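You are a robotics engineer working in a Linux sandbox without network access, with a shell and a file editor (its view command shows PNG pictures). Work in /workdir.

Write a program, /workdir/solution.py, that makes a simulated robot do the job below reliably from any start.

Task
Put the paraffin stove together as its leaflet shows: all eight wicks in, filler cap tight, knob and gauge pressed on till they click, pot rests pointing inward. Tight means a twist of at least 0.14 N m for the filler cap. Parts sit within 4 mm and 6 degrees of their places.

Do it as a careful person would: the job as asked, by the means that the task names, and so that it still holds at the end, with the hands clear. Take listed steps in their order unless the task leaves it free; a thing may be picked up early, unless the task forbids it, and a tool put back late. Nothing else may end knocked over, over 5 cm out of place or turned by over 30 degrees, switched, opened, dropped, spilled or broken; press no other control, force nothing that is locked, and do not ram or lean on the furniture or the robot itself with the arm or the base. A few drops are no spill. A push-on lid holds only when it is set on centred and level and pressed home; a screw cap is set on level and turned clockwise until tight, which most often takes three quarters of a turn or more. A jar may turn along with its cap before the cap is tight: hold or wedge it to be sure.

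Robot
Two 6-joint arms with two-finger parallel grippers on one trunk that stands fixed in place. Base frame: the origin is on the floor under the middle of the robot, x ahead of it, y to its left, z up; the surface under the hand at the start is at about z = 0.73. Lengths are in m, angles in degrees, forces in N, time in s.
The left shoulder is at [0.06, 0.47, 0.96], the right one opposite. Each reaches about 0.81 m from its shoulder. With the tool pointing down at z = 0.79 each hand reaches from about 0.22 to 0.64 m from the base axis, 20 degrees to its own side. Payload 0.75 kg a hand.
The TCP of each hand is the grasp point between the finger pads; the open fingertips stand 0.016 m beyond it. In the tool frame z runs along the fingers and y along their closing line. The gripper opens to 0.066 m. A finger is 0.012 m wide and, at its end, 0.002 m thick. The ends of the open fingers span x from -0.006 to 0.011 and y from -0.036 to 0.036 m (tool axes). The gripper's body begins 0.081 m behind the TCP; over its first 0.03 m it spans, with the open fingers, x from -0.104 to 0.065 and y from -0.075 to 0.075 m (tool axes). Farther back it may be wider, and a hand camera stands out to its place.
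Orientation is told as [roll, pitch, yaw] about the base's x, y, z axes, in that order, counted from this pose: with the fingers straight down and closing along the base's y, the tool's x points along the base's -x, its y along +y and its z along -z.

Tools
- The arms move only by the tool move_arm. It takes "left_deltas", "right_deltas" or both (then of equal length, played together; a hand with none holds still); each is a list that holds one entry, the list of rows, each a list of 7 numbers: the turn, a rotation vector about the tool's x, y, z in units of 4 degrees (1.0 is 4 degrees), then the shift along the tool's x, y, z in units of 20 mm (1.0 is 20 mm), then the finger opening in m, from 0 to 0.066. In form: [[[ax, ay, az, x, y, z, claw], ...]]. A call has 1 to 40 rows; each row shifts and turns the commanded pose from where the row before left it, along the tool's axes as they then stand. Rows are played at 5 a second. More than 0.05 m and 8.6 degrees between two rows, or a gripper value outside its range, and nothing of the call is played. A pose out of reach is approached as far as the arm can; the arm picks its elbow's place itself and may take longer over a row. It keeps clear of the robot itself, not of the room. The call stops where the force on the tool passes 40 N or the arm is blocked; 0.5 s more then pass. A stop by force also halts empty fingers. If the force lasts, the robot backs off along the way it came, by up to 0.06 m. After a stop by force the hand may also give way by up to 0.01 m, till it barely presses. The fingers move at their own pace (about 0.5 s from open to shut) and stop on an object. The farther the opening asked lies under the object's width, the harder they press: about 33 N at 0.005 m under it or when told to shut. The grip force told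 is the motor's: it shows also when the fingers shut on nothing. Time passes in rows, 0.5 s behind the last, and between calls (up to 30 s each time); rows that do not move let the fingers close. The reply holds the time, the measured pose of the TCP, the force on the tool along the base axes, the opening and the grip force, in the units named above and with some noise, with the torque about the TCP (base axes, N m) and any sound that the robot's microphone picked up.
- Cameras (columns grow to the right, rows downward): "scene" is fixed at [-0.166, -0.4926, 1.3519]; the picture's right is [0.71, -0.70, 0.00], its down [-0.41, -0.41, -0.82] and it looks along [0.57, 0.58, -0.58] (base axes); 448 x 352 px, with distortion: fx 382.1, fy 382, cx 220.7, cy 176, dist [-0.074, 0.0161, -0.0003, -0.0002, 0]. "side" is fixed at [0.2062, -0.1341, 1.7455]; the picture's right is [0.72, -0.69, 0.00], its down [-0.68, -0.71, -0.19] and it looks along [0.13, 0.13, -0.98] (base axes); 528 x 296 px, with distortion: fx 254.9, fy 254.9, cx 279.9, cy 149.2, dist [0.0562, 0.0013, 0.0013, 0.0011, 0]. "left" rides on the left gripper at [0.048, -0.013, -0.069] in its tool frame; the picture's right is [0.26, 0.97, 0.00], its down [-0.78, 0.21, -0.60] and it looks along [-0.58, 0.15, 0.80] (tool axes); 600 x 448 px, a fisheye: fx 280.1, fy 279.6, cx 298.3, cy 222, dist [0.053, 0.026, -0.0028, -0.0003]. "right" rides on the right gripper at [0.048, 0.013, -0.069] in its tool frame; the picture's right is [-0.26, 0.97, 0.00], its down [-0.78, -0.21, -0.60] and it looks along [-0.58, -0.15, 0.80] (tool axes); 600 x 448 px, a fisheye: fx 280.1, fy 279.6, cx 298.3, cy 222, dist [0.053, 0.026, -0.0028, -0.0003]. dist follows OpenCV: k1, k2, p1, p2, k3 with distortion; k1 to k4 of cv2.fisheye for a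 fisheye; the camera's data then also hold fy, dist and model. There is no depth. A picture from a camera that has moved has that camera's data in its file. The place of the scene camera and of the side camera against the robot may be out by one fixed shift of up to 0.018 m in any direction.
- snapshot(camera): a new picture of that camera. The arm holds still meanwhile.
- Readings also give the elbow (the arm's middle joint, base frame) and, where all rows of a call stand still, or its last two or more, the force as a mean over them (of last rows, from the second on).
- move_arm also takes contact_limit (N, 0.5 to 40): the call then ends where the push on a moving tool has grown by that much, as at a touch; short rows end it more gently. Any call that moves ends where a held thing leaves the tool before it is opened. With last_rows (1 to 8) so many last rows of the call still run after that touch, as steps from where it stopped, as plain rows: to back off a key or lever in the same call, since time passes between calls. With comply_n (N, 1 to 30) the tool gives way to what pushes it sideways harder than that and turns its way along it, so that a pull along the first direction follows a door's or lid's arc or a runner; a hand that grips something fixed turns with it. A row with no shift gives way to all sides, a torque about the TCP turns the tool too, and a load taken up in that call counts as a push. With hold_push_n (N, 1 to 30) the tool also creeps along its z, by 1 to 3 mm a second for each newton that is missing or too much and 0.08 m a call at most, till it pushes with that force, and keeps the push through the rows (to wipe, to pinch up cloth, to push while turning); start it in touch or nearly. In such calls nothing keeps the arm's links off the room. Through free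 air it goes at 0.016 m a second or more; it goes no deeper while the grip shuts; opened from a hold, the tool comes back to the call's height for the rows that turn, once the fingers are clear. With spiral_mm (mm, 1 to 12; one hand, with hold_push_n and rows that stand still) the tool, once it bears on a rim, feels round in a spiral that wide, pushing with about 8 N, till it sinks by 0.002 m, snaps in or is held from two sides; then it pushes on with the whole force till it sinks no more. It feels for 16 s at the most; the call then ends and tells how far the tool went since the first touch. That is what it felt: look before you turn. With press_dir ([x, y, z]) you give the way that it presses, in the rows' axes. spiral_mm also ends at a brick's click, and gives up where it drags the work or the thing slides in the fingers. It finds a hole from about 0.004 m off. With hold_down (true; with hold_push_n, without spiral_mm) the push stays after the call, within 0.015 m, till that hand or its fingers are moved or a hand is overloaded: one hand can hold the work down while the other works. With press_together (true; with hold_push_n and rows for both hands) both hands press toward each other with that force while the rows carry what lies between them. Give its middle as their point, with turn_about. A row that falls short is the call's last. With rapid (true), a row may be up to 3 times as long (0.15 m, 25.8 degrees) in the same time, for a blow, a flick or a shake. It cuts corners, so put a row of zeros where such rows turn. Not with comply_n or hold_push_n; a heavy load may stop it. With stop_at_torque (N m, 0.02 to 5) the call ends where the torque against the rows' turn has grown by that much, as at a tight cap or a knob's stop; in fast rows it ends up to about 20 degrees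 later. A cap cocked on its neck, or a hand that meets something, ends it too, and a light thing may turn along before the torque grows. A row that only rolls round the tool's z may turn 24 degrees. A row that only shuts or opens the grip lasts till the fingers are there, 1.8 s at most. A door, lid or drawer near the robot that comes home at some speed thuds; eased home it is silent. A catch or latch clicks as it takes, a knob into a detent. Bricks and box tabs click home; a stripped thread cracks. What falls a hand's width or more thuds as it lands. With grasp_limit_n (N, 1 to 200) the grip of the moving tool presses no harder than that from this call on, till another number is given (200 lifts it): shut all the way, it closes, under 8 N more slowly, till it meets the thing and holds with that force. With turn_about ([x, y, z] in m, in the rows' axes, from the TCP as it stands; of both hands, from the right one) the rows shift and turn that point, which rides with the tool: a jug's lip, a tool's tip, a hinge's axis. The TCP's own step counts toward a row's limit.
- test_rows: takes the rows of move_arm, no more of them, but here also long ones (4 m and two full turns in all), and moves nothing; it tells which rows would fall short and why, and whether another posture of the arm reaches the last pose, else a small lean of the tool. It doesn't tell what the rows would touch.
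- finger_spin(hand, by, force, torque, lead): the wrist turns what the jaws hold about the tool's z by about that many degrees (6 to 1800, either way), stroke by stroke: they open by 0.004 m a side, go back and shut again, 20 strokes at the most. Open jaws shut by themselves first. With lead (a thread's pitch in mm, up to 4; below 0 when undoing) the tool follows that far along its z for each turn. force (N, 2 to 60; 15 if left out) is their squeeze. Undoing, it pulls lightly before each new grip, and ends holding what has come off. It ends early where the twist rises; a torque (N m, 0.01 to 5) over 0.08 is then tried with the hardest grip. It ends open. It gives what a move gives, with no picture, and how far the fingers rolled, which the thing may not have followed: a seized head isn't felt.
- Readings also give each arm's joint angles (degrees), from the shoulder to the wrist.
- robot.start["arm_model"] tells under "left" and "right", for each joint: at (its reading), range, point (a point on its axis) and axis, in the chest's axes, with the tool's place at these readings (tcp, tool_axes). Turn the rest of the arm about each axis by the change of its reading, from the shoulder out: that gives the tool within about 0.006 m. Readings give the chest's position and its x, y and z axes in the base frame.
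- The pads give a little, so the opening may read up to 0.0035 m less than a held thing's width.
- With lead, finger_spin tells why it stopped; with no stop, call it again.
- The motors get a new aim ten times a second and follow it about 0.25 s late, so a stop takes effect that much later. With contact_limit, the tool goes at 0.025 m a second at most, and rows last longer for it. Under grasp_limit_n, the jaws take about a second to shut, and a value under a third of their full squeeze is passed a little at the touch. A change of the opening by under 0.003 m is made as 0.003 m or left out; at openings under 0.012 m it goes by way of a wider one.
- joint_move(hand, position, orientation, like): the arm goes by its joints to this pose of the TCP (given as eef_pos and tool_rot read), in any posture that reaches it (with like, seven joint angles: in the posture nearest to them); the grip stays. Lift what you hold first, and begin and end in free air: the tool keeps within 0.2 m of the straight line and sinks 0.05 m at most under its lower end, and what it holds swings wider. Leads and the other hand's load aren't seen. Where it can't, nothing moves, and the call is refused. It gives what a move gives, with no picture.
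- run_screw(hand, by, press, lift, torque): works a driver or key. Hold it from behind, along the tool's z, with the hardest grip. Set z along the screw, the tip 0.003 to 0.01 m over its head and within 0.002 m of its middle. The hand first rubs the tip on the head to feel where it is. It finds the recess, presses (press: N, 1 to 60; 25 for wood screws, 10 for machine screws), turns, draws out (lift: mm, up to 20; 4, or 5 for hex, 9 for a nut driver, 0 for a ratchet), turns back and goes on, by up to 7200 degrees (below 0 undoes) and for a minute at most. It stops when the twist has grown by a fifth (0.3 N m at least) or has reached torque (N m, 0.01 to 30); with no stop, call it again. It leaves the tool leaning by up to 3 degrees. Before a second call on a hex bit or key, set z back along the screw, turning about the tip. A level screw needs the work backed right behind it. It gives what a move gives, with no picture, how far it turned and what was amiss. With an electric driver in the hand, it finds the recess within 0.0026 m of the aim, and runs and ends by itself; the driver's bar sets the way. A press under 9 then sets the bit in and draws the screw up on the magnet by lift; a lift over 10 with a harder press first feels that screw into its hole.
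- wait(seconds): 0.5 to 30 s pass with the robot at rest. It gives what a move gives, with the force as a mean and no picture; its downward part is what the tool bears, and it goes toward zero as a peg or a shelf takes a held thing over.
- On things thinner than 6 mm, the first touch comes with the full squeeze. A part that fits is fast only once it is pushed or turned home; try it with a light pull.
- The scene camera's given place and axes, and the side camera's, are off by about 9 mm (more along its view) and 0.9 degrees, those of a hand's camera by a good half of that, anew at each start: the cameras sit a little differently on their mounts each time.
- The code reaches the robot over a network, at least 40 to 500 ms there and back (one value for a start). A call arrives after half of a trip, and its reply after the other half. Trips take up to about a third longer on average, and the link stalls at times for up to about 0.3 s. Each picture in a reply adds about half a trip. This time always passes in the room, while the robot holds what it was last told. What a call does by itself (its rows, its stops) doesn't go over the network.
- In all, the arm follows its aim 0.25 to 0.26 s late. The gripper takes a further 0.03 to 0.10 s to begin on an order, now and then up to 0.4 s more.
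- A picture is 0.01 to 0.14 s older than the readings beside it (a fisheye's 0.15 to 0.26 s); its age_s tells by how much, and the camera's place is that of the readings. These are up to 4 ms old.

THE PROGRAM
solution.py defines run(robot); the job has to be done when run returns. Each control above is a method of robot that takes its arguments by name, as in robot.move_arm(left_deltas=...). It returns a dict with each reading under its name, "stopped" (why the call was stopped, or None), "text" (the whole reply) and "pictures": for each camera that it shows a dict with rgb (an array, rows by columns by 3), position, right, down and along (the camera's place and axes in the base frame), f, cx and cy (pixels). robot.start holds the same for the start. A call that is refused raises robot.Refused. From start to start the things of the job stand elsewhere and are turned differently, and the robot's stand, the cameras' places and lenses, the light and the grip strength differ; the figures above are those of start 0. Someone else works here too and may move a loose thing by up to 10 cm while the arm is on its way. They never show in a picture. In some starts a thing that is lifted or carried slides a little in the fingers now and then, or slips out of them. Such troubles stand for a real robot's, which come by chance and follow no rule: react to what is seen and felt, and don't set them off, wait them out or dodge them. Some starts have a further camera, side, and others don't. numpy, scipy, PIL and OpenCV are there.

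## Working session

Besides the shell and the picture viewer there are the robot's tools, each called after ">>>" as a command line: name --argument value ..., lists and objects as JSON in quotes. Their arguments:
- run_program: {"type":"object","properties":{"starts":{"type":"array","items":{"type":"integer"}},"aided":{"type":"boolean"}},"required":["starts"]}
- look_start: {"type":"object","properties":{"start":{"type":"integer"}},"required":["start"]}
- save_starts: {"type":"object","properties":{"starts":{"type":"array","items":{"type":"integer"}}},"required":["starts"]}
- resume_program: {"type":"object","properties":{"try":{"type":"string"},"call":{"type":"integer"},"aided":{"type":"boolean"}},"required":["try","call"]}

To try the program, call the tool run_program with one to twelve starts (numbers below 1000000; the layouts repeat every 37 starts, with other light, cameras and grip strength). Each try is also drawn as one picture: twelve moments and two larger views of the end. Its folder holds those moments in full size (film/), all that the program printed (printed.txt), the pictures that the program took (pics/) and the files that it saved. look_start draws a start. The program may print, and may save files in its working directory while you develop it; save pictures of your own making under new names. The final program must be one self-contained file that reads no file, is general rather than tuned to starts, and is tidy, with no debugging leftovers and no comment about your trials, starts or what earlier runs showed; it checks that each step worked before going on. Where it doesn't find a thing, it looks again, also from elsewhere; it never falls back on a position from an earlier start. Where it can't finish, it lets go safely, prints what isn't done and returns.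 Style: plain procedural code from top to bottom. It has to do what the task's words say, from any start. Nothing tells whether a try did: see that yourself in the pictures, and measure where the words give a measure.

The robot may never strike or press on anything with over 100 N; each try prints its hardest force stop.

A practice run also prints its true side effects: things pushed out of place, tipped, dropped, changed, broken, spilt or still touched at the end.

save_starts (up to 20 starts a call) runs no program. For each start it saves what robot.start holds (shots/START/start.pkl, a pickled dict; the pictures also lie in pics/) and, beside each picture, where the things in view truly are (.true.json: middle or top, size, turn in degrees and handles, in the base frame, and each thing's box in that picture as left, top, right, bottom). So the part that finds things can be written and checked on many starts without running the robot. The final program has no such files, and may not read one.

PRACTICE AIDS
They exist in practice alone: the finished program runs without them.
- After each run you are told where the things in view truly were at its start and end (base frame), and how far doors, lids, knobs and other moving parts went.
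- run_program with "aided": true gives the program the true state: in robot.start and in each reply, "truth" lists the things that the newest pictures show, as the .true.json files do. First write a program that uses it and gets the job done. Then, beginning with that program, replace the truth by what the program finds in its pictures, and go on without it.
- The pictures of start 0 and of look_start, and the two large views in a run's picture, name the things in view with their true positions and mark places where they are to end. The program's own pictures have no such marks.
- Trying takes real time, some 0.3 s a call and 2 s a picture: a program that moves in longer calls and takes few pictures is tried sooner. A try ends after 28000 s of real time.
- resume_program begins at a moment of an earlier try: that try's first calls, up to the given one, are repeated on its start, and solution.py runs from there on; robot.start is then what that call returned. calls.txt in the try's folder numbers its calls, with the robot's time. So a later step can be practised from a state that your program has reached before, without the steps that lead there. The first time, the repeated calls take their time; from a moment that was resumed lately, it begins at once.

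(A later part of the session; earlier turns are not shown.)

```bash
cd /workdir; cat src/80_tank.py src/90_job.py dev/harness.py dev/main.py dev/env.py dev/sh.py dev/vw.py dev/t2.py dev/t1.py dev/lay.py dev/sub.py
```

```text
# ---------------------------------------------------------------- bringing the tank within reach of both hands

def tank_gaps(centres, spheres):
    """How far these spheres would be from the tank's side with its middle at each of these places."""
    body = [solid(pose(world.tank[:3, :3]), -1, 2, 0.045, (0.057, 0.057))]
    return gaps(spheres - np.pad(centres[..., None, :], [(0, 0)] * centres.ndim + [(0, 2)]), body)[..., 0]


def awkwardness(centres):
    """What it costs in reach to work with the tank's middle at these places."""
    left, right = (length(centres - SHOULDER[hand][:2]) for hand in HANDS)
    neck = np.minimum(*(length(centres + world.tank[:2, :3] @ NECK - SHOULDER[hand][:2]) for hand in HANDS))
    beyond = np.maximum([left - 0.54, right - 0.58], 0)
    return (0.3 * beyond + np.array([[16], [8]]) * beyond ** 2).sum(axis=0) + 10 * np.maximum(neck - 0.565, 0)


def along(corners):
    """Places along paths that are given by their corners."""
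    shares = np.linspace(0, 1, 9)[1:, None]
    return np.concatenate([corners[:, k, None] + shares * (corners[:, k + 1, None] - corners[:, k, None]) for k in (0, 1)], axis=1)


def loose_parts():
    return [part for part in world.parts if part.hole is None]


def footprints(parts):
    return np.array([[*part.pose[:3, 3], SHAPES[part.kind].radius] for part in parts]).reshape(-1, 4)


def plan_haul():
    """The corners of the best way for the tank: perhaps a leg to the side, then one toward the robot."""
    start, yaw = world.tank[:2, 3], heading(world.tank[:, 0])
    side, near = (np.array([turn("z", bearing + wrap(yaw - bearing, 90) + off)[:2, 0] for off in offs])
                  for bearing, offs in ((90, (-20, 0, 20)), (180, range(-24, 25, 4))))
    firsts = np.concatenate([[[0, 0]]] + [side * distance for distance in (-0.1, -0.06, 0.04, 0.07, 0.1, 0.13)])
    seconds = np.concatenate([[[0, 0]]] + [near * distance for distance in np.arange(0.03, 0.26, 0.01)])
    legs = np.array([[[0, 0], first, second] for first in firsts for second in seconds])
    corners = start + np.cumsum(legs, axis=1)
    costs = awkwardness(corners[:, 2]) + (0.05 * length(legs) + [0, 0.05, 0.01] * (length(legs) > 0)).sum(axis=1)
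    costs[(corners[:, 2, 0] < min(world.low[0] + 0.09, start[0])) | (corners[:, :, 1].max(axis=1) > world.high[1] - 0.1)] = np.inf
    border = np.concatenate([np.linspace(a, b, 9) for a, b in (([-1, -1], [-1, 1]), ([-1, 1], [1, 1]), ([1, 1], [1, -1]), ([1, -1], [-1, -1]))])
    fixed = with_radius(np.concatenate([apply(pose(turn("z", np.degrees(rack[2])), [*rack[:2], TABLE]), with_radius(border * rack[3:5]))
                                        for rack in world.racks[:2]]))
    wanted = np.minimum(tank_gaps(start, fixed) - 0.003, 0.014)
    best = (costs[0], corners[0])
    for batch in np.array_split(np.argsort(costs), 40):
        if costs[batch[0]] < best[0]:
            places = along(corners[batch])
            total = costs[batch] + 0.015 * (tank_gaps(places, footprints(loose_parts())).min(axis=1) < 0.015).sum(axis=1)
            total[(tank_gaps(places, fixed) < wanted).any(axis=(1, 2))] = np.inf
            best = min(best, (total.min(), corners[batch[total.argmin()]]), key=lambda each: each[0])
    return best[1]


def free_spots(part, tank_places):
    """Stations on the table for a round part, clear of all else, with how much room each has."""
    radius = SHAPES[part.kind].radius
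    spots = with_radius(grid(np.arange(world.low[0] + radius, world.back - radius - 0.05, 0.01),
                             np.arange(world.low[1] + radius, world.high[1] - radius, 0.01), [TABLE + 0.01]), radius)
    rows = solids(part)
    rows[:, 6:8] = 1.0, TABLE
    room = np.minimum(gaps(spots, rows).min(axis=1), tank_gaps(tank_places, spots).min(axis=0))
    return spots[room > 0.012, :2], room[room > 0.012]


def park(part, tank_places):
    """Sets a part aside, out of the tank's way."""
    spots, room = free_spots(part, tank_places)
    reach = np.minimum(length(spots - SHOULDER["left"][:2]), length(spots - SHOULDER["right"][:2]) + 0.06)
    costs = 3 * np.maximum(reach - 0.5, 0) + 0.3 * length(spots - part.pose[:2, 3]) + 5 * np.maximum(0.04 - room, 0)
    for spot in spots[np.argsort(costs)[:60:3]]:
        station = Record(pose=pose(place=(*spot, TABLE)), depth=0, rise=0.01, on_tank=False)
        if plan_hop(part, station_of(part), station).cost < np.inf:
            return carry(part, station)
    raise Trouble("there is no room to set the %s aside" % part.kind)


def plan_pull(shift):
    """The hand and the hold on one of the tank's sockets to slide it by a shift."""
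    best = Record(cost=np.inf)
    for socket in SOCKETS:
        ahead = unit(world.tank[:2, :3] @ socket) @ unit(shift)
        for hand, bearing, lean in [(hand, bearing, lean) for hand in HANDS for bearing in (0, 180) for lean in range(0, 66, 8)]:
            hold = hold_at(socket - [0, 0, 0.028], heading(socket) + bearing, lean, 0.017, 3.0 * (ahead < 0))
            cost = hold.cost if abs(ahead) > 0.8 else np.inf
            for share, back in ((0, 0), (0, 0.06), (1, 0), (1, 0.06)):
                if cost < best.cost:
                    tank = shifted(world.tank, *share * shift)
                    joints = joints_for(hand, backed(tank @ hold.tool, back))
                    cost += strain(joints) / 3
                    if cost < best.cost and clearance(hand, joints, hold.opening, solids(tank=tank)) < 0.002:
                        cost = np.inf
            if cost < best.cost:
                best = Record(cost=cost, hand=hand, hold=hold)
    if best.cost == np.inf:
        raise Trouble("no hand can get hold of the tank")
    return best.hand, best.hold


def pull_tank(shift):
    """Slides the tank a little way by one of its sockets, taking some of its weight."""
    hand, hold = plan_pull(shift)
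    LOG("pull", hand, world.tank[:2, 3], shift, hold.point, "lean %.0f" % np.degrees(np.arccos(-hold.tool[2, 2])))  #dev
    travel(hand, backed(world.tank @ hold.tool, 0.06), hold.opening)
    if not check_tank(snap(hand)):
        raise Trouble("the tank is not where it was")
    tool = world.tank @ hold.tool
    close_in(hand, tool, 0.037)
    set_grip(hand, 0)
    held = inverse(tool_now(hand)) @ world.tank
    reply = slide(hand, shifted(tool, *shift + 0.008 * unit(shift), 0.005), step=0.006, free=False)
    LOG("   pulled", (tool_now(hand) - tool)[:3, 3] * 1000, arms[hand].force, arms[hand].width)  #dev
    slide(hand, tool_now(hand), free=False)
    move_tank(upright(tool_now(hand) @ held))
    set_grip(hand, hold.opening + 0.006)
    slide(hand, backed(tool_now(hand), 0.06), step=0.01)
    view = snap(hand)
    steps = np.arange(-0.008, 0.0081, 0.002)
    move_tank(best_of([view], tank_outline, [world.tank @ pose(turn("z", yaw), hold.point + [x, y, 0]) @ pose(place=-hold.point)
                                             for yaw, x, y in grid(np.arange(-12, 13, 2), steps, steps)]))
    if not check_tank(view):
        raise Trouble("the tank is not where it was slid to")


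def bring_tank():
    corners = plan_haul()
    LOG("haul", corners.ravel())  #dev
    places = along(corners[None])[0]
    for part in loose_parts():
        if tank_gaps(places, footprints([part])).min() < 0.015:
            park(part, places)
    for goal in corners[1:]:
        for _ in range(5):
            shift = goal - world.tank[:2, 3]
            if length(shift) > 0.02:
                pull_tank(shift / np.ceil(length(shift) / 0.085))


# ---------------------------------------------------------------- the job

def lay_out_seats():
    """The stations on the tank, in the leaflet's order."""
    def seat(kind, place, height, mouth, clear, yaw=0.0):
        frame = world.tank @ pose(turn("z", yaw), at_height(place, height))
        return Record(kind=kind, pose=frame, depth=mouth - height, rise=clear - height, on_tank=True)

    middle = (0, 0)
    world.seats = ([seat("cap", NECK, 0.0645, NECK[2], NECK[2]), seat("gauge", GAUGE_SPINDLE, DECK, 0.068, 0.068),
                    seat("knob", KNOB_SPINDLE, DECK, 0.068, 0.068)]
                   + [seat("wick", tube, DECK, tube[2], 0.118) for tube in TUBES]
                   + [seat("inner sleeve", middle, PLATE, 0.1, 0.118), seat("outer sleeve", middle, PLATE, 0.1, 0.167),
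                      seat("heat shield", middle, PLATE, RIM, 0.167), seat("flame spreader", middle, 0.157, 0.1663, 0.181)]
                   + [seat("pot rest", socket, 0.06, socket[2], socket[2], heading(-socket)) for socket in SOCKETS])


def plan_screwing():
    """The hand and the bearing of its fingers, midway through a stroke, for turning the filler cap."""
    def cost(hand, bearing):
        return sum(strain(joints_for(hand, on_cap(bearing + swing, 0.07))) for swing in (-35, 0, 35))

    options = [(cost(hand, heading(NECK) + flip) + flip / 180, hand, heading(NECK) + flip) for hand in HANDS for flip in (0, 180)]
    if min(options)[0] == np.inf:
        raise Trouble("no hand reaches the filler cap upright")
    return min(options)[1:]


def on_cap(bearing, height):
    return world.tank @ hold_at(at_height(NECK, height), bearing, 0, 0).tool


def screw_cap(part):
    """Turns the cap in short strokes, for the burner's rim leaves no room for long ones, until two in a row meet resistance."""
    hand, bearing = plan_screwing()
    height, stops = 0.077, 0
    travel(hand, backed(on_cap(bearing + 35, height), 0.045), 0.044)
    close_in(hand, on_cap(bearing + 35, height), 0.02)
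    for stroke in range(24):
        set_grip(hand, 0)
        reply = slide(hand, *[on_cap(bearing + swing, height - 0.001) for swing in range(30, -36, -5)], free=False, stop_at_torque=0.3)
        LOG("   stroke", stroke, arms[hand].width, reply[hand + "_ft_torque"], heading((inverse(on_cap(bearing, 0)) @ tool_now(hand))[:, 0]))  #dev
        stops = stops + 1 if reply["stopped"] else 0
        set_grip(hand, 0.041)
        if stops == 2:
            break
        height = max(height - 0.0008, 0.069)
        slide(hand, on_cap(bearing, height), on_cap(bearing + 35, height), free=False)
    slide(hand, on_cap(bearing, height), free=False)
    slide(hand, backed(on_cap(bearing, height), 0.06), step=0.01)
    part.hole.pose = part.pose = world.tank @ pose(place=at_height(NECK, 0.057))
    view = snap(hand)
    check_tank(view)
    check_part(part, view)
import glob,pickle,sys,time,os,re,traceback,json
sys.path.insert(0,'/workdir/dev')
_calls=[0]; _log=open('log.txt','w'); _truth=[None]; _clock=[0.0]
def _fmt(x):
    if isinstance(x,np.ndarray): return np.array2string(x,precision=3 if np.abs(x).max(initial=0)<1 else 1,suppress_small=True,max_line_width=300).replace('\n','')
    return str(x)
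def LOG(*a): print('%4d'%_calls[0],*[_fmt(x) for x in a],file=_log,flush=True)
def SOUND(r):
    m=re.findall(r'(?i)(?:sound|heard|microphone)[^\n]*',r['text']); return ' '.join(m)+(' STOP '+str(r['stopped']) if r['stopped'] else '')
def SHOW(view,frame,outline_from,tag):
    scale=2; crop=360
    im=cv2.resize(np.ascontiguousarray(view.rgb[...,::-1]),None,fx=scale,fy=scale,interpolation=cv2.INTER_CUBIC)
    U=pixels_of(view,apply(frame,outline_from(apply(inverse(frame),view.camera[:3,3]),view)[:,:3])); F=sample(view.free,U)>0.5
    if not len(U): return
    for u,f in zip(U,F): cv2.circle(im,tuple(((u+0.5)*scale-0.5).round().astype(int).tolist()),1,(0,0,255) if f else (255,120,0),-1)
    crop=int(np.clip(np.ptp(U,axis=0).max()*scale*1.25,300,im.shape[0]))
    c=((U.min(0)+U.max(0))/2*scale).astype(int); x0=int(np.clip(c[0]-crop//2,0,im.shape[1]-crop)); y0=int(np.clip(c[1]-crop//2,0,im.shape[0]-crop))
    os.makedirs('show',exist_ok=True); cv2.imwrite('show/%04d_%s.jpg'%(getattr(view,'call',_calls[0]),tag),im[y0:y0+crop,x0:x0+crop])
def CHECKPOINT(name):
    os.makedirs('ck',exist_ok=True)
    pickle.dump((_calls[0],dict(arms),{k:v for k,v in vars(world).items() if k!='robot'}),open('ck/%04d_%s.pkl'%(_calls[0],name.replace(' ','_')),'wb'))
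def TRUTH(kind,frame):
    """true centre minus believed, mm"""
    names={'wick':'stove wick','tank':'stove tank'}; c=apply(frame,{'tank':[0,0,.05],'pot rest':[.0225,0,.074],'flame spreader':[0,0,.013]}.get(kind) or [0,0,SHAPES[kind].height/2])
    T=[t for t in (_truth[0] or []) if t['name']==names.get(kind,kind) or (kind in('cap','gauge','knob') and kind in t['name'])]
    if not T: return ''
    t=min(T,key=lambda t:length(t['centre']-c)); return 'truth-est %s tilt %s'%(_fmt((t['centre']-c)*1000),t['tilt'])
for _f in sorted(glob.glob('/workdir/src/*.py')): exec(compile(open(_f).read(),_f,'exec'))
_as_view=as_view
def as_view(hand,picture):
    v=_as_view(hand,picture); v.call=_calls[0]; os.makedirs('views',exist_ok=True)
    keep={k:x for k,x in vars(v).items() if k not in('colour','shades','free','rgb')}; keep['truth']=_truth[0]
    keep['png']=cv2.imencode('.png',np.ascontiguousarray(v.rgb))[1]
    pickle.dump((keep,dict(arms),{k:x for k,x in vars(world).items() if k not in('robot','views')}),open('views/%04d.pkl'%_calls[0],'wb')); return v
class Proxy:
    def __init__(s,r): s.r=r; s.start=r.start; s.Refused=r.Refused; s.f=open('texts.txt','w')
    def __getattr__(s,n):
        f=getattr(s.r,n)
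        def call(**k):
            r=f(**k); _calls[0]+=1; _clock[0]=r.get('clock',_clock[0])
            if n=='snapshot': _truth[0]=r.get('truth')
            else:
                print('#',_calls[0],n,{a:b for a,b in k.items() if 'deltas' not in a},r.get('text'),file=s.f,flush=True)
                if SOUND(r): LOG('   !!',SOUND(r))
            return r
        return call
_run=globals().get('run')
def run(robot):
    t0=time.process_time(); robot=Proxy(robot)
    try: exec(open('/workdir/dev/main.py').read(),globals()); main(robot)
    except Exception as e: LOG(traceback.format_exc()); print('EXC',repr(e))
    print('calls',_calls[0],'clock',_clock[0],'cpu %.0f'%(time.process_time()-t0))
def resume(robot,path):
    n,a,w=pickle.load(open(glob.glob('/workdir/runs/'+path+'*')[0],'rb')); _calls[0]=n; arms.update(a); vars(world).update(w); world.robot=robot
def resume_view(robot,run,n):
    v,a,w=pickle.load(open('/workdir/runs/%s/views/%04d.pkl'%(run,n),'rb')); _calls[0]=n; arms.update(a); vars(world).update(w); world.robot=robot
def true_of(name,cam='scene'):
    r=world.robot.snapshot(camera=cam); return [t for t in r['truth'] if t['name']==name]
START=int(os.getcwd().split('start')[-1].split('_')[0]) if 'start' in os.getcwd() else -1
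_take=take_readings; _states=open('states.pkl','wb')
def _state(): return dict(arms),{k:v for k,v in vars(world).items() if k not in('robot','views')}
def take_readings(reply):
    _take(reply); pickle.dump((_calls[0],*_state()),_states); _states.flush()
def resume_call(robot,run,n):
    f=open('/workdir/runs/%s/states.pkl'%run,'rb')
    while True:
        k,a,w=pickle.load(f)
        if k==n: break
    _calls[0]=n; arms.update(a); vars(world).update(w); world.robot=robot
def in_tank(hand): return apply(inverse(world.tank),(tool_now(hand)@arms[hand].held)[:3,3])*1000
def loose(kind): return [p for p in world.parts if p.kind==kind and not (p.hole and p.hole.on_tank)]
def main(robot):
    resume_view(robot,'021_start2',249); lay_out_seats()
    dR=lambda x:length(x.pose[:3,3]-SHOULDER['right'])
    for seat in sorted(world.seats[3:11],key=dR)[::-1]:
        carry(min(loose(seat.kind),key=dR),seat)
    CHECKPOINT('wicks')
    for seat in world.seats[11:15]:
        part=loose(seat.kind)[0]
        hop=plan_hop(part,station_of(part),seat); hand=hop.hand; LOG(seat.kind,hand,hop.cost,np.degrees(np.arcsin(hop.hold.tool[0, 2]))); pick(part,hand,hop.hold)
        tool=offer(hand,hop.hold,seat); snap(hand); LOG(TRUTH(seat.kind,tool_now(hand)@arms[hand].held))
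        for dz in (0.006,0.002,-0.002,-0.006,-0.010):
            miss=lower(hand,shifted(tool,z=dz)); LOG('dz',dz,in_tank(hand))
            if miss>0.006: break
        let_go(hand,hop.hold,seat); v=snap(hand); check_tank(v); check_part(part,v); LOG(TRUTH(seat.kind,seat.pose)); CHECKPOINT(seat.kind)
import glob,pickle,sys,time
sys.path.insert(0,'/workdir/dev')
def LOG(*a): pass
def SHOW(*a,**k): pass
def SOUND(r): return ""
for _f in sorted(glob.glob('/workdir/src/*.py')): exec(compile(open(_f).read(),_f,'exec'))
from mont import mont
np.set_printoptions(precision=2,suppress=True,linewidth=200)
def load(s):
    set_up_arms(Record(start=pickle.load(open(f'/workdir/shots/{s}/start.pkl','rb'))))
    tr,L=pickle.load(open(sorted(glob.glob(f'/workdir/runs/*_start{s}/survey.pkl'))[-1],'rb'))
    return tr,[refresh(v) for v in L]
def draw(view,frame,outline_from,scale=2,crop=None,col=(0,0,255),im=None):
    if im is None: im=cv2.resize(np.ascontiguousarray(view.rgb[...,::-1]),None,fx=scale,fy=scale,interpolation=cv2.INTER_CUBIC)
    U=pixels_of(view,apply(frame,outline_from(apply(inverse(frame),view.camera[:3,3]),view)[:,:3])); F=sample(view.free,U)>0.5
    for u,f in zip(U,F): cv2.circle(im,tuple(((u+0.5)*scale-0.5).round().astype(int).tolist()),1,col if f else (120,120,120),-1)
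    if crop:
        c=((U.min(0)+U.max(0))/2*scale).astype(int); x0=np.clip(c[0]-crop//2,0,im.shape[1]-crop); y0=np.clip(c[1]-crop//2,0,im.shape[0]-crop); im=im[y0:y0+crop,x0:x0+crop].copy()
    return im
def state(run,n=None):
    f=open('/workdir/runs/%s/states.pkl'%run,'rb')
    while True:
        try: k,a,w=pickle.load(f)
        except EOFError: break
        if k==n: break
    arms.update(a); vars(world).update(w); return k
def view_at(run,n):
    v,a,w=pickle.load(open('/workdir/runs/%s/views/%04d.pkl'%(run,n),'rb')); arms.update(a); vars(world).update(w)
    v=Record(**v); v.rgb=cv2.imdecode(v.png,1); return refresh(v)
import sys,glob,cv2,numpy as np,os
# usage: sh.py size cols file-globs...
size,cols=int(sys.argv[1]),int(sys.argv[2]); fs=[f for g in sys.argv[3:] for f in sorted(glob.glob('/workdir/runs/'+g))]
ims=[]
for f in fs:
    im=cv2.imread(f); k=size/max(im.shape[:2]); im=cv2.resize(im,None,fx=k,fy=k,interpolation=cv2.INTER_AREA); o=np.zeros((size,size,3),np.uint8); o[:im.shape[0],:im.shape[1]]=im[:size,:size]
    p=f.split('/'); cv2.putText(o,p[3].split('start')[-1]+':'+p[-1][:-4],(2,12),0,0.45,(0,255,255),1); ims.append(o)
while len(ims)%cols: ims.append(ims[0]*0)
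cv2.imwrite('/workdir/v/m.jpg',np.vstack([np.hstack(ims[i:i+cols]) for i in range(0,len(ims),cols)]),[1,88]); print(len(fs))
exec(open('/workdir/dev/env.py').read())
# usage: vw.py run:n ... ; draws believed load outline (red) and tank outline (green) on the full picture
ims=[]
for a in sys.argv[1:]:
    run,n=a.split(':'); v=view_at(run,int(n)); arm=arms[v.hand]; im=draw(v,world.tank,tank_outline,1.1,col=(0,255,0))
    if arm.load: im=draw(v,v.tool@arm.held,outline_for(arm.load,v.tool@arm.held),1.1,im=im)
    cv2.putText(im,a,(2,12),0,0.45,(0,255,255),1); ims.append(im)
while len(ims)%2: ims.append(ims[0]*0)
cv2.imwrite('/workdir/v/m.jpg',np.vstack([np.hstack(ims[i:i+2]) for i in range(0,len(ims),2)]),[1,90])
exec(open('/workdir/dev/env.py').read())
def carry(part,station):
    t0=time.time(); hop=plan_hop(part,station_of(part),station)
    if hop.cost<np.inf: print('  %s:%s%.1f/%d(%.1fs)'%(part.kind[:5],hop.hand[0],hop.cost,np.degrees(np.arccos(-hop.hold.tool[2,2])),time.time()-t0),end='')
    else: print('  %s:NONE(%.1fs)'%(part.kind[:5],time.time()-t0),end='')
    part.pose=station.pose.copy(); part.hole=station if station.depth else None
def pull_tank(goal):
    try: hand,hold=plan_pull(goal-world.tank[:2,3]); print('  pull',hand,np.degrees(np.arccos(-hold.tool[2,2])).round(),end='')
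    except Trouble as e: print(e,end='')
    move_tank(shifted(world.tank,*goal-world.tank[:2,3]))
for s in map(int,sys.argv[1:]):
    a,w=pickle.load(open(f'/tmp/world{s}.pkl','rb')); arms.update(a); vars(world).update(w)
    t0=time.time(); c=plan_haul(); print(s,c.ravel(),'%.1fs'%(time.time()-t0),end='')
    try: bring_tank()
    except Trouble as e: print(e)
    print()
    for seat in world.seats[:15]:
        part=[p for p in world.parts if p.kind==seat.kind and not (p.hole and p.hole.on_tank)][0]; carry(part,seat)
    print()
exec(open('/workdir/dev/cal.py').read())
for s in map(int,sys.argv[1:]):
    tr,L=calibrated(s); find_parts([v for v in L if v.tag!='fing']); lay_out_seats()
    pickle.dump((dict(arms),{k:v for k,v in vars(world).items() if k!='robot'}),open(f'/tmp/world{s}.pkl','wb'))
import json,numpy as np,glob
LAY={}
for s in range(37):
    best=[]
    for f in glob.glob(f'/workdir/shots/{s}/pics/*.true.json'):
        t=json.load(open(f))['things']
        if len(t)>len(best): best=t
    g=lambda n:[t for t in best if t['name']==n]
    R=g('pot rest'); a=np.radians(R[0]['yaw']+180); b=np.array([np.cos(a),np.sin(a)]); P=[np.array(r['centre'][:2])-0.0225*b for r in R]; P.append(2*P[2]-P[1])
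    LAY[s]=dict(tank=np.array(g('stove tank')[0]['centre'][:2]),yaw=g('stove tank')[0]['yaw'],rests=np.array(P),bar=np.degrees(a),wicks=np.array([w['centre'][:2] for w in g('stove wick')]),
      **{k:np.array(g(n)[0]['centre'][:2]) for k,n in (('inner','inner sleeve'),('outer','outer sleeve'),('shield','heat shield'),('spreader','flame spreader'))})
if __name__=='__main__':
  L=np.array([.06,.47]); Rr=np.array([.06,-.47]); n=lambda p,s:np.linalg.norm(p-s,axis=-1)
  for s,l in LAY.items():
    p=l['rests'][3]; b=np.array([np.cos(np.radians(l['bar'])),np.sin(np.radians(l['bar']))]); c=np.array([b[1],-b[0]])
    print(s,'tank',l['tank'],'%4d'%l['yaw'],'rest4',p.round(2),'bar %3d'%l['bar'],'dR %.2f..%.2f dL %.2f'%(n(l['rests'][0],Rr),n(p,Rr),n(p,L)),'S60 %.2f F60 %.2f'%(n(p+0.04*b-0.173*b,Rr),n(p-0.173*c,Rr)),'| wick dR %.2f dL %.2f'%(n(l['wicks'],Rr).max(),n(l['wicks'],L).max()),'| shield %.2f'%n(l['shield'],L),'others %.2f'%max(n(l[k],L) for k in ('inner','outer','spreader')))
def sub(p,*pairs):
    p='/workdir/src/'+p; s=open(p).read()
    for a,b in zip(pairs[::2],pairs[1::2]):
        assert s.count(a)==1,(p,s.count(a),a); s=s.replace(a,b)
    open(p,'w').write(s)
```

View /workdir/start0/pics/000_scene.png

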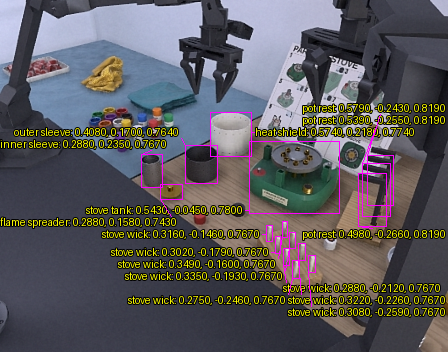

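```bash
cd /workdir; ls runs | tail -30; ls runs/027_start2; du -sh runs; df -h . | tail -1; python3 dev/lay.py; cat dev/cal.py; ls /tmp/*.pkl
```

```text
012_start1
012_start10
012_start11
012_start2
012_start3
012_start4
012_start5
012_start6
012_start7
012_start8
012_start9
013_start0
013_start1
013_start2
014_start2
015_start2
016_start0
016_start1
016_start2
017_start1
018_start2
019_start2
020_start0
021_start2
022_start2
023_start2
024_start2
025_start2
026_start2
027_start2
calls.txt
ck
film
film.png
log.txt
pics
printed.txt
show
solution.py
states.pkl
texts.txt
views
1.7G	runs
/dev/vda        252G  3.7G   78G   5% /
0 tank [ 0.543 -0.045]  -81 rest4 [ 0.62 -0.25] bar 105 dR 0.48..0.61 dL 0.92 S60 0.61 F60 0.43 | wick dR 0.42 dL 0.77 | shield 0.57 others 0.46
1 tank [0.593 0.03 ]  -75 rest4 [ 0.64 -0.19] bar  95 dR 0.53..0.64 dL 0.87 S60 0.61 F60 0.49 | wick dR 0.48 dL 0.81 | shield 0.66 others 0.53
2 tank [0.564 0.057]   91 rest4 [ 0.65 -0.25] bar  92 dR 0.51..0.63 dL 0.93 S60 0.60 F60 0.47 | wick dR 0.49 dL 0.76 | shield 0.62 others 0.48
3 tank [0.522 0.017]   91 rest4 [ 0.58 -0.2 ] bar 110 dR 0.46..0.59 dL 0.85 S60 0.59 F60 0.42 | wick dR 0.48 dL 0.71 | shield 0.58 others 0.43
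4 tank [ 0.489 -0.016]  -84 rest4 [ 0.58 -0.25] bar  79 dR 0.47..0.57 dL 0.89 S60 0.51 F60 0.44 | wick dR 0.37 dL 0.84 | shield 0.60 others 0.50
5 tank [0.557 0.057]   93 rest4 [ 0.57 -0.2 ] bar  67 dR 0.51..0.58 dL 0.84 S60 0.49 F60 0.49 | wick dR 0.51 dL 0.71 | shield 0.57 others 0.56
6 tank [0.505 0.135]  -90 rest4 [ 0.58 -0.07] bar  94 dR 0.55..0.65 dL 0.75 S60 0.59 F60 0.52 | wick dR 0.55 dL 0.69 | shield 0.53 others 0.41
7 tank [0.533 0.001]  -93 rest4 [ 0.63 -0.23] bar  90 dR 0.50..0.62 dL 0.90 S60 0.58 F60 0.46 | wick dR 0.45 dL 0.77 | shield 0.58 others 0.48
8 tank [0.531 0.029] -100 rest4 [ 0.61 -0.21] bar 107 dR 0.49..0.61 dL 0.88 S60 0.61 F60 0.44 | wick dR 0.48 dL 0.73 | shield 0.59 others 0.47
9 tank [ 0.585 -0.1  ]  -91 rest4 [ 0.63 -0.32] bar  82 dR 0.48..0.59 dL 0.98 S60 0.56 F60 0.44 | wick dR 0.50 dL 0.82 | shield 0.67 others 0.54
10 tank [0.584 0.047]  -98 rest4 [ 0.65 -0.22] bar  95 dR 0.52..0.64 dL 0.91 S60 0.61 F60 0.48 | wick dR 0.50 dL 0.81 | shield 0.60 others 0.45
11 tank [0.568 0.052]  -91 rest4 [ 0.6  -0.16] bar  86 dR 0.53..0.63 dL 0.83 S60 0.56 F60 0.49 | wick dR 0.55 dL 0.73 | shield 0.58 others 0.44
12 tank [0.511 0.116]  178 rest4 [ 0.61 -0.11] bar  81 dR 0.57..0.66 dL 0.80 S60 0.58 F60 0.54 | wick dR 0.54 dL 0.70 | shield 0.54 others 0.39
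13 tank [0.507 0.043]  180 rest4 [ 0.61 -0.19] bar  81 dR 0.52..0.61 dL 0.86 S60 0.55 F60 0.48 | wick dR 0.44 dL 0.77 | shield 0.56 others 0.43
14 tank [0.533 0.116] -100 rest4 [ 0.58 -0.12] bar  84 dR 0.53..0.62 dL 0.79 S60 0.55 F60 0.50 | wick dR 0.54 dL 0.67 | shield 0.54 others 0.41
15 tank [0.605 0.085]  -90 rest4 [ 0.66 -0.11] bar  96 dR 0.59..0.70 dL 0.83 S60 0.66 F60 0.55 | wick dR 0.55 dL 0.79 | shield 0.69 others 0.51
16 tank [0.537 0.   ]  -83 rest4 [ 0.6  -0.22] bar 100 dR 0.47..0.59 dL 0.88 S60 0.57 F60 0.43 | wick dR 0.46 dL 0.72 | shield 0.59 others 0.50
17 tank [0.464 0.076]   87 rest4 [ 0.63 -0.12] bar 105 dR 0.55..0.67 dL 0.82 S60 0.65 F60 0.51 | wick dR 0.52 dL 0.77 | shield 0.58 others 0.36
18 tank [0.588 0.062]   93 rest4 [ 0.7  -0.17] bar  99 dR 0.59..0.71 dL 0.90 S60 0.69 F60 0.55 | wick dR 0.56 dL 0.73 | shield 0.63 others 0.49
19 tank [0.56  0.213]   80 rest4 [ 0.58 -0.02] bar 104 dR 0.58..0.68 dL 0.71 S60 0.64 F60 0.54 | wick dR 0.59 dL 0.60 | shield 0.52 others 0.44
20 tank [0.541 0.054]   89 rest4 [ 0.63 -0.2 ] bar  83 dR 0.53..0.63 dL 0.88 S60 0.57 F60 0.49 | wick dR 0.51 dL 0.76 | shield 0.53 others 0.42
21 tank [0.51  0.071]  -92 rest4 [ 0.56 -0.17] bar  93 dR 0.47..0.58 dL 0.81 S60 0.53 F60 0.44 | wick dR 0.51 dL 0.72 | shield 0.57 others 0.40
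22 tank [0.567 0.157]    0 rest4 [ 0.63 -0.12] bar  76 dR 0.58..0.67 dL 0.82 S60 0.58 F60 0.56 | wick dR 0.55 dL 0.73 | shield 0.52 others 0.44
23 tank [0.561 0.004]  175 rest4 [ 0.58 -0.2 ] bar 108 dR 0.46..0.58 dL 0.85 S60 0.58 F60 0.41 | wick dR 0.50 dL 0.74 | shield 0.59 others 0.45
24 tank [0.513 0.019]  -88 rest4 [ 0.62 -0.2 ] bar  92 dR 0.51..0.62 dL 0.87 S60 0.58 F60 0.47 | wick dR 0.50 dL 0.80 | shield 0.54 others 0.45
25 tank [0.544 0.005]  -93 rest4 [ 0.66 -0.24] bar  90 dR 0.53..0.65 dL 0.93 S60 0.61 F60 0.49 | wick dR 0.42 dL 0.75 | shield 0.56 others 0.51
26 tank [0.556 0.037]  -92 rest4 [ 0.69 -0.19] bar  77 dR 0.59..0.69 dL 0.91 S60 0.62 F60 0.56 | wick dR 0.54 dL 0.69 | shield 0.60 others 0.50
27 tank [0.583 0.04 ]   73 rest4 [ 0.61 -0.24] bar  68 dR 0.52..0.60 dL 0.90 S60 0.51 F60 0.49 | wick dR 0.49 dL 0.77 | shield 0.60 others 0.54
28 tank [ 0.466 -0.071]  -90 rest4 [ 0.61 -0.3 ] bar  98 dR 0.45..0.58 dL 0.95 S60 0.57 F60 0.41 | wick dR 0.36 dL 0.87 | shield 0.61 others 0.51
29 tank [0.543 0.155]  -97 rest4 [ 0.62 -0.11] bar  97 dR 0.56..0.67 dL 0.81 S60 0.62 F60 0.52 | wick dR 0.53 dL 0.71 | shield 0.56 others 0.40
30 tank [0.578 0.058]  -78 rest4 [ 0.66 -0.17] bar  86 dR 0.56..0.67 dL 0.88 S60 0.61 F60 0.53 | wick dR 0.52 dL 0.74 | shield 0.61 others 0.45
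31 tank [0.536 0.097]  -91 rest4 [ 0.64 -0.13] bar  92 dR 0.56..0.67 dL 0.84 S60 0.62 F60 0.53 | wick dR 0.54 dL 0.78 | shield 0.56 others 0.41
32 tank [0.565 0.006]   -6 rest4 [ 0.56 -0.23] bar  77 dR 0.46..0.55 dL 0.86 S60 0.48 F60 0.43 | wick dR 0.46 dL 0.77 | shield 0.58 others 0.52
33 tank [0.618 0.186]   96 rest4 [ 0.63 -0.09] bar  89 dR 0.59..0.69 dL 0.80 S60 0.62 F60 0.56 | wick dR 0.61 dL 0.68 | shield 0.58 others 0.46
34 tank [0.548 0.115]  -72 rest4 [ 0.6  -0.14] bar  84 dR 0.54..0.63 dL 0.82 S60 0.56 F60 0.50 | wick dR 0.55 dL 0.67 | shield 0.62 others 0.45
35 tank [ 0.531 -0.021] -104 rest4 [ 0.58 -0.24] bar 104 dR 0.45..0.57 dL 0.88 S60 0.56 F60 0.40 | wick dR 0.39 dL 0.79 | shield 0.61 others 0.59
36 tank [0.517 0.1  ]  -77 rest4 [ 0.62 -0.12] bar 108 dR 0.54..0.66 dL 0.81 S60 0.64 F60 0.49 | wick dR 0.50 dL 0.75 | shield 0.51 others 0.39
exec(open('/workdir/dev/env.py').read())
def calib(s,verbose=False):
    tr,L=load(s); S=[]
    for h in HANDS:
        V=[v for v in L if v.hand==h]; fv=[v for v in V if v.tag=='fing']
        arms[h].grey=np.median(fv[0].rgb[fv[0].free>0],axis=0)*0.6
        for v in fv: refresh(v)
        fit_fingers(h,fv)
        for v in V: refresh(v)
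        S+=sight_tank(V[2:],[0.52,0.05],0.22)
    m=adjust_arms(S)
    for h in HANDS: arms[h].grey=plate_grey([v for v in S if v.hand==h])
    for v in L: refresh(v)
    S=[v for v in L if v.tag!='fing' and measure_tank(v,world.tank,[1,1,1,.003,.003,.003])]
    m=adjust_arms(S)
    for v in L: refresh(v)
    return tr,L,S,m
import os
def calibrated(s,redo=False):
    f=f'/tmp/cal{s}.pkl'
    if redo or not os.path.exists(f):
        tr,L,S,m=calib(s); pickle.dump((dict(arms),world.tank,m),open(f,'wb')); return tr,L
    tr,L=load(s); a,world.tank,m=pickle.load(open(f,'rb')); arms.update(a)
    return tr,[refresh(v) for v in L]
def topdown(V,z,xs,ys):
    spots=grid(xs,ys,[z]).reshape(len(xs),len(ys),3); C=[]
    for v in V:
        U=pixels_of(v,spots); d=unit(spots-v.camera[:3,3]); w=sample(v.free,U)*(apply(inverse(v.camera),spots)[...,2]>0.02)*d[...,2]**2/length(spots-v.camera[:3,3])**0.2
        C.append((w,sample(np.clip(v.rgb/arms[v.hand].grey*135,0,255).astype(np.uint8),U)))
    b=np.argmax([c[0] for c in C],0); im=np.take_along_axis(np.array([c[1] for c in C]),b[None,...,None],0)[0]
    return im[::-1,::-1,::-1].copy()
def zoom(v,p,half=0.03,size=200,up=True):
    """perspective re-render centred on world point p, upright"""
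    e=v.camera[:3,3]; z=unit(np.asarray(p)-e); x=unit(np.cross(z,[0,0,1.])); y=np.cross(z,x); a=np.linspace(-half,half,size)
    P=np.asarray(p)+a[None,:,None]*x+a[:,None,None]*y; U=pixels_of(v,P).astype(np.float32)
    return cv2.remap(np.clip(v.rgb/arms[v.hand].grey*135,0,255).astype(np.uint8),U[...,0],U[...,1],cv2.INTER_CUBIC)[...,::-1].copy()
def seeing(V,p): 
    return [v for v in V if sample(v.free,pixels_of(v,np.array([p])))[0]>0.5 and apply(inverse(v.camera),p)[2]>0]
def tilt(v,p): return np.degrees(np.arccos(unit(v.camera[:3,3]-p)[2]))
def plane_mean(items,origin,ux,uy,hx,hy,res=0.0005):
    a=np.arange(-hx,hx,res); b=np.arange(-hy,hy,res); P=np.asarray(origin)+a[None,:,None]*np.asarray(ux)+b[::-1,None,None]*np.asarray(uy); S=0;W=1e-6
    for v,fr in items:
        Q=apply(fr,P); U=pixels_of(v,Q); w=(sample(v.free,U)*(apply(inverse(v.camera),Q)[...,2]>0))[...,None]
        S=S+w*sample((v.rgb/arms[v.hand].grey*135).astype(np.float32) if not hasattr(v,'wb') else v.wb,U); W=W+w
    im=np.clip(S/W,0,255).astype(np.uint8)[...,::-1].copy()
    for k in np.arange(-0.2,0.2,0.01):
        x=int(round((k+hx)/res)); y=int(round((hy-k)/res)); big=abs(round(k*100))%5==0
        cv2.line(im,(x,0),(x,12 if big else 5),(0,0,255)); cv2.line(im,(0,y),(12 if big else 5,y),(0,0,255))
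    return im
/tmp/I.pkl
/tmp/cal0.pkl
/tmp/cal1.pkl
/tmp/cal10.pkl
/tmp/cal11.pkl
/tmp/cal2.pkl
/tmp/cal3.pkl
/tmp/cal4.pkl
/tmp/cal5.pkl
/tmp/cal6.pkl
/tmp/cal7.pkl
/tmp/cal8.pkl
/tmp/cal9.pkl
/tmp/cand0.pkl
/tmp/cand1.pkl
/tmp/cand10.pkl
/tmp/cand11.pkl
/tmp/cand2.pkl
/tmp/cand3.pkl
/tmp/cand4.pkl
/tmp/cand5.pkl
/tmp/cand6.pkl
/tmp/cand7.pkl
/tmp/cand8.pkl
/tmp/cand9.pkl
/tmp/parts0.pkl
/tmp/parts1.pkl
/tmp/parts10.pkl
/tmp/parts11.pkl
/tmp/parts2.pkl
/tmp/parts3.pkl
/tmp/parts4.pkl
/tmp/parts5.pkl
/tmp/parts6.pkl
/tmp/parts7.pkl
/tmp/parts8.pkl
/tmp/parts9.pkl
/tmp/world0.pkl
/tmp/world1.pkl
/tmp/world10.pkl
/tmp/world11.pkl
/tmp/world2.pkl
/tmp/world3.pkl
/tmp/world4.pkl
/tmp/world5.pkl
/tmp/world6.pkl
/tmp/world7.pkl
/tmp/world8.pkl
/tmp/world9.pkl
```

```bash
cd /workdir; grep -v settle runs/027_start2/log.txt | cut -c1-150 | sed -n '1,24p;72,140p'
```

```text
 249 carry wick right cost 1.7 [0.    0.    0.054] lean 30
 251    wick 0.93/25 [ 0.421  0.575 -0.    -0.959 -0.539 -0.05 ]
 254    at grasp [-0.463  0.026 -0.276  0.762  0.69   0.398]
 255    width 0.0066 force 33.1
 256    lifted, width 0.0066
 258    load 0.86/31 [-0.1 -1.1  0.   0.6  0.1 -0.7]
 258    tank 0.81/95 [-0.234 -0.424 -0.447  0.227]
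 263    lowered [1.  0.3 3. ] [0.6 0.7 1.6] w 0.0066 
 264    lowered [ 2.1  3.1 23.7] [ -8.6 -14.3  17.6] w 0.0066 
 267    wick 1.00/17 [-0.621 -0.09  -0.     0.05   0.41  -0.003]
 267 carry wick right cost 1.7 [0.    0.    0.054] lean 30
 269    wick 0.89/24 [ 0.518  0.783  0.    -0.548 -0.312 -0.036]
 271    at grasp [-0.  -0.  -0.   0.   1.3  0.3]
 272    width 0.0066 force 33.1
 273    lifted, width 0.0066
 275    load 0.97/34 [-0.415 -0.644 -0.     0.499 -0.165 -0.344]
 275    tank 0.78/69 [-0.313  0.326  0.294  0.204]
 280    lowered [1.  0.9 5.6] [-0.6  0.6  6.7] w 0.0066 
 281    lowered [ 2.9  2.8 24.1] [ -6.9 -11.3  18.6] w 0.0066 
 284    wick 0.94/16 [ 0.001 -0.084  0.     0.305 -0.617  0.013]
 284 carry wick right cost 1.3 [0.    0.    0.054] lean 20
 286    wick 0.93/25 [ 0.6  0.2 -0.  -3.7 -1.6 -0. ]
 289    at grasp [-0.4  0.  -0.1  1.8  1.9  0.9]
 290    width 0.0066 force 33.6
 375    wick 0.96/26 [ 0.7 -1.3 -0.  -5.8 -1.9 -0. ]
 378    at grasp [ 0.  -0.  -0.2  1.4  0.1 -1.2]
 379    width 0.0066 force 33.3
 380    lifted, width 0.0066
 382    load 0.91/32 [ 0.   1.4  0.  -1.5  0.  -0.2]
 382    tank 0.75/97 [-0.055  0.371 -0.13   0.594]
 386    lowered [0.9 0.8 6. ] [0.6 0.2 4.7] w 0.0066 
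 387    lowered [0.3 0.6 5.4] [0.7 0.4 3. ] w 0.0066 
 390    wick 1.00/17 [ 0.212 -0.003 -0.    -0.569 -0.011  0.014]
 390 inner sleeve left 0.09417985192955625 0.0
 393    inner sleeve 0.63/51 [ 0.  -0.   0.   0.   2.6  0.1]
 400    at grasp [ 0.4  0.9 -0.9  8.4 -1.5  3.6]
 401    width 0.0495 force 32.4
 402    lifted, width 0.0495
 404    load 0.70/47 [ 0.4 -1.1  0.   0.4  0.6  0.3]
 404    tank 0.81/48 [ 0.306 -0.267  0.279 -0.265]
 409 truth-est [ 3.  -0.4  0.3] tilt 1
 410    lowered [2.1 0.1 1. ] [ 2.4 -3.2 11.6] w 0.0495 
 410 dz 0.006 [-0.3 -2.5 99.3]
 411    lowered [2.  0.1 5.1] [ 5.1 -4.8  8.6] w 0.0495 
 411 dz 0.002 [-0.4 -2.6 99.4]
 412    lowered [ 1.9 -0.1  8.5] [ 0.1 -1.4 14.4] w 0.0495 
 412 dz -0.002 [-0.9 -2.4 98.8]
 415    tank 0.73/58 [-0.181  0.076  0.322 -0.659]
 415    inner sleeve 0.70/45 [ 0.    -0.     0.    -0.818  0.063 -0.128]
 415 truth-est [ 2.9  0.1 -0.3] tilt 0
 415 outer sleeve left 0.47170383813429917 10.0
 417    outer sleeve 0.84/57 [-0.  -0.  -0.  -0.5  1.3 -0. ]
 423    at grasp [ 0.1 -0.1 -0.   1.8  0.7  0.5]
 424    width 0.0020 force 33.4
 425    lifted, width 0.0020
 428    load 0.42/24 [ 2.4 -5.4 -0.   5.2  0.8 -0.7]
 428    tank 0.97/29 [-0.048 -0.367 -0.235  0.042]
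 436 truth-est [2.2 0.4 1.5] tilt 3
 437    lowered [0.4 0.5 2. ] [ 7.4 -7.  -0.1] w 0.0020 
 437 dz 0.006 [  0.2  -0.9 100. ]
 438    lowered [-0.5  1.1  0.7] [ 1.6 -0.3  1.1] w 0.0020 
 438 dz 0.002 [ 0.6  0.2 95. ]
 439    lowered [ 2.1 -0.8  2.6] [-7.4  7.3 -0.4] w 0.0020 
 439 dz -0.002 [-1.6 -2.5 92.6]
 440    lowered [ 2.1 -0.3  6. ] [ 4.3 -2.8 14.3] w 0.0020 
 440 dz -0.006 [-1.9 -2.5 92.1]
 441    lowered [ 2.1 -0.5  9.9] [ 1.4 -0.1 15.6] w 0.0020 
 441 dz -0.01 [-1.7 -3.1 91.7]
 444    tank 0.90/46 [0.003 0.592 0.137 0.057]
 444    outer sleeve 0.49/23 [-0.   0.   0.   1.3  1.9 -0.3]
 444 truth-est [ 3.9 -1.2 -0.3] tilt 0
 444 heat shield left 0.1560502731167217 0.0
 446    heat shield 0.95/71 [-0.   0.  -0.  -1.6 -0.9 -0.6]
 454    at grasp [-1.7  0.4  0.5  1.8 10.  11.4]
 455    width 0.0023 force 33.0
 456    lifted, width 0.0023
 459    load 0.48/23 [ 3.1 -3.9  0.   6.   5.5 -3. ]
 459    tank 0.92/22 [-0.06  -0.264  0.196  0.034]
 467 truth-est [-5.2 -1.6  1.5] tilt 4
 468    lowered [ 0.5 -0.9 -3.4] [ 2.3 -1.9  6.3] w 0.0020 
 468 dz 0.006 [-0.7 -0.5 94.7]
 469    lowered [-0.2 -0.2  1.2] [ 4.8 -4.4 -1.7] w 0.0020 
 469 dz 0.002 [-0.5 -0.1 95.7]
 470    lowered [ 1.2 -0.6  4. ] [ 2.4  0.8 15.7] w 0.0020 
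 470 dz -0.002 [-1.6 -1.8 94.7]
 471    lowered [ 1.2 -1.   7. ] [ 2.1  2.2 17.9] w 0.0020 
 471 dz -0.006 [-2.2 -1.9 93.8]
 474    tank 0.94/29 [ 0.236 -0.075 -0.072  0.114]
 474    heat shield 0.43/13 [-0.  -0.   0.  -2.9 -2.1 -0.1]
 474 truth-est [-4.2 -4.1  5.7] tilt 5
 474 flame spreader left 0.33761306565813193 0.0
 476    flame spreader 1.00/34 [-0.    -0.     0.    -0.406  0.778 -0.117]
 480    at grasp [-0.  -0.1 -0.1 -3.  -0.6  0. ]
```

```bash
cd /workdir; tail -c 1500 runs/027_start2/texts.txt; ls runs/027_start2/show | tail -22 | tr '\n' ' '
```

```text
rip_width: 0.025
left_grip_force: 0.0
left_joint angles: [50.7, 42.5, 0.0, 52.6, 1.3, 83.4, 75.8]
left_elbow: [0.2159, 0.279, 1.1409]
right_eef_pos: [0.2329, -0.3957, 1.0829]
right_tool_rot: [3.8, 2.2, -6.3]
right_wrist_force: [0.4, -0.7, 0.2]
right_mean force: [-0.04, -0.07, 0.2]
right_ft_torque: [0.0, 0.03, -0.05]
right_grip_width: 0.0195
right_grip_force: 0.0
right_joint angles: [18.6, -32.1, 0.0, 115.1, 4.5, 97.4, 25.5]
right_elbow: [-0.043, -0.505, 1.246]
left joints allow a turn about the tool's z of: [250.0, -100.0]
chest position: [-0.0002, -0.0001, 0.9599]
chest axes: [[1.0, 0.0, 0.0002], [0.0, 1.0, 0.0], [-0.0002, 0.0, 1.0]]
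# 499 move_arm {} clock: 1133.6
left_eef_pos: [0.4052, 0.0376, 0.9637]
left_tool_rot: [-1.9, 0.9, 24.9]
left_wrist_force: [-6.6, 8.6, -3.3]
left_mean force: [-6.86, 7.9, -2.54]
left_ft_torque: [-0.09, -0.06, 0.04]
left_grip_width: 0.0254
left_grip_force: 0.1
left_joint angles: [50.9, 43.2, 0.0, 41.9, 1.4, 93.2, 75.8]
left_elbow: [0.217, 0.277, 1.138]
right_eef_pos: [0.2329, -0.3957, 1.0829]
right_tool_rot: [3.8, 2.2, -6.3]
right_wrist_force: [-0.8, 0.2, 0.2]
right_mean force: [-0.15, 0.0, -0.04]
right_ft_torque: [-0.06, 0.03, -0.03]
right_grip_width: 0.0195
right_grip_force: 0.0
right_joint angles: [18.6, -32.1, 0.0, 115.1, 4.5, 97.4, 25.5]
right_elbow: [-0.043, -0.505, 1.246]
left joints allow a turn about the tool's z of: [250.0, -100.0]
chest position: [-0.0001, -0.0001, 0.9599]
chest axes: [[1.0, 0.0, 0.0], [0.0, 1.0, 0.0], [0.0, 0.0, 1.0]]
0382_load.jpg 0382_tank.jpg 0390_part.jpg 0393_part.jpg 0404_load.jpg 0404_tank.jpg 0415_part.jpg 0415_tank.jpg 0417_part.jpg 0428_load.jpg 0428_tank.jpg 0444_part.jpg 0444_tank.jpg 0446_part.jpg 0459_load.jpg 0459_tank.jpg 0474_part.jpg 0474_tank.jpg 0476_part.jpg 0484_load.jpg 0484_tank.jpg 0500_tank.jpg 
```

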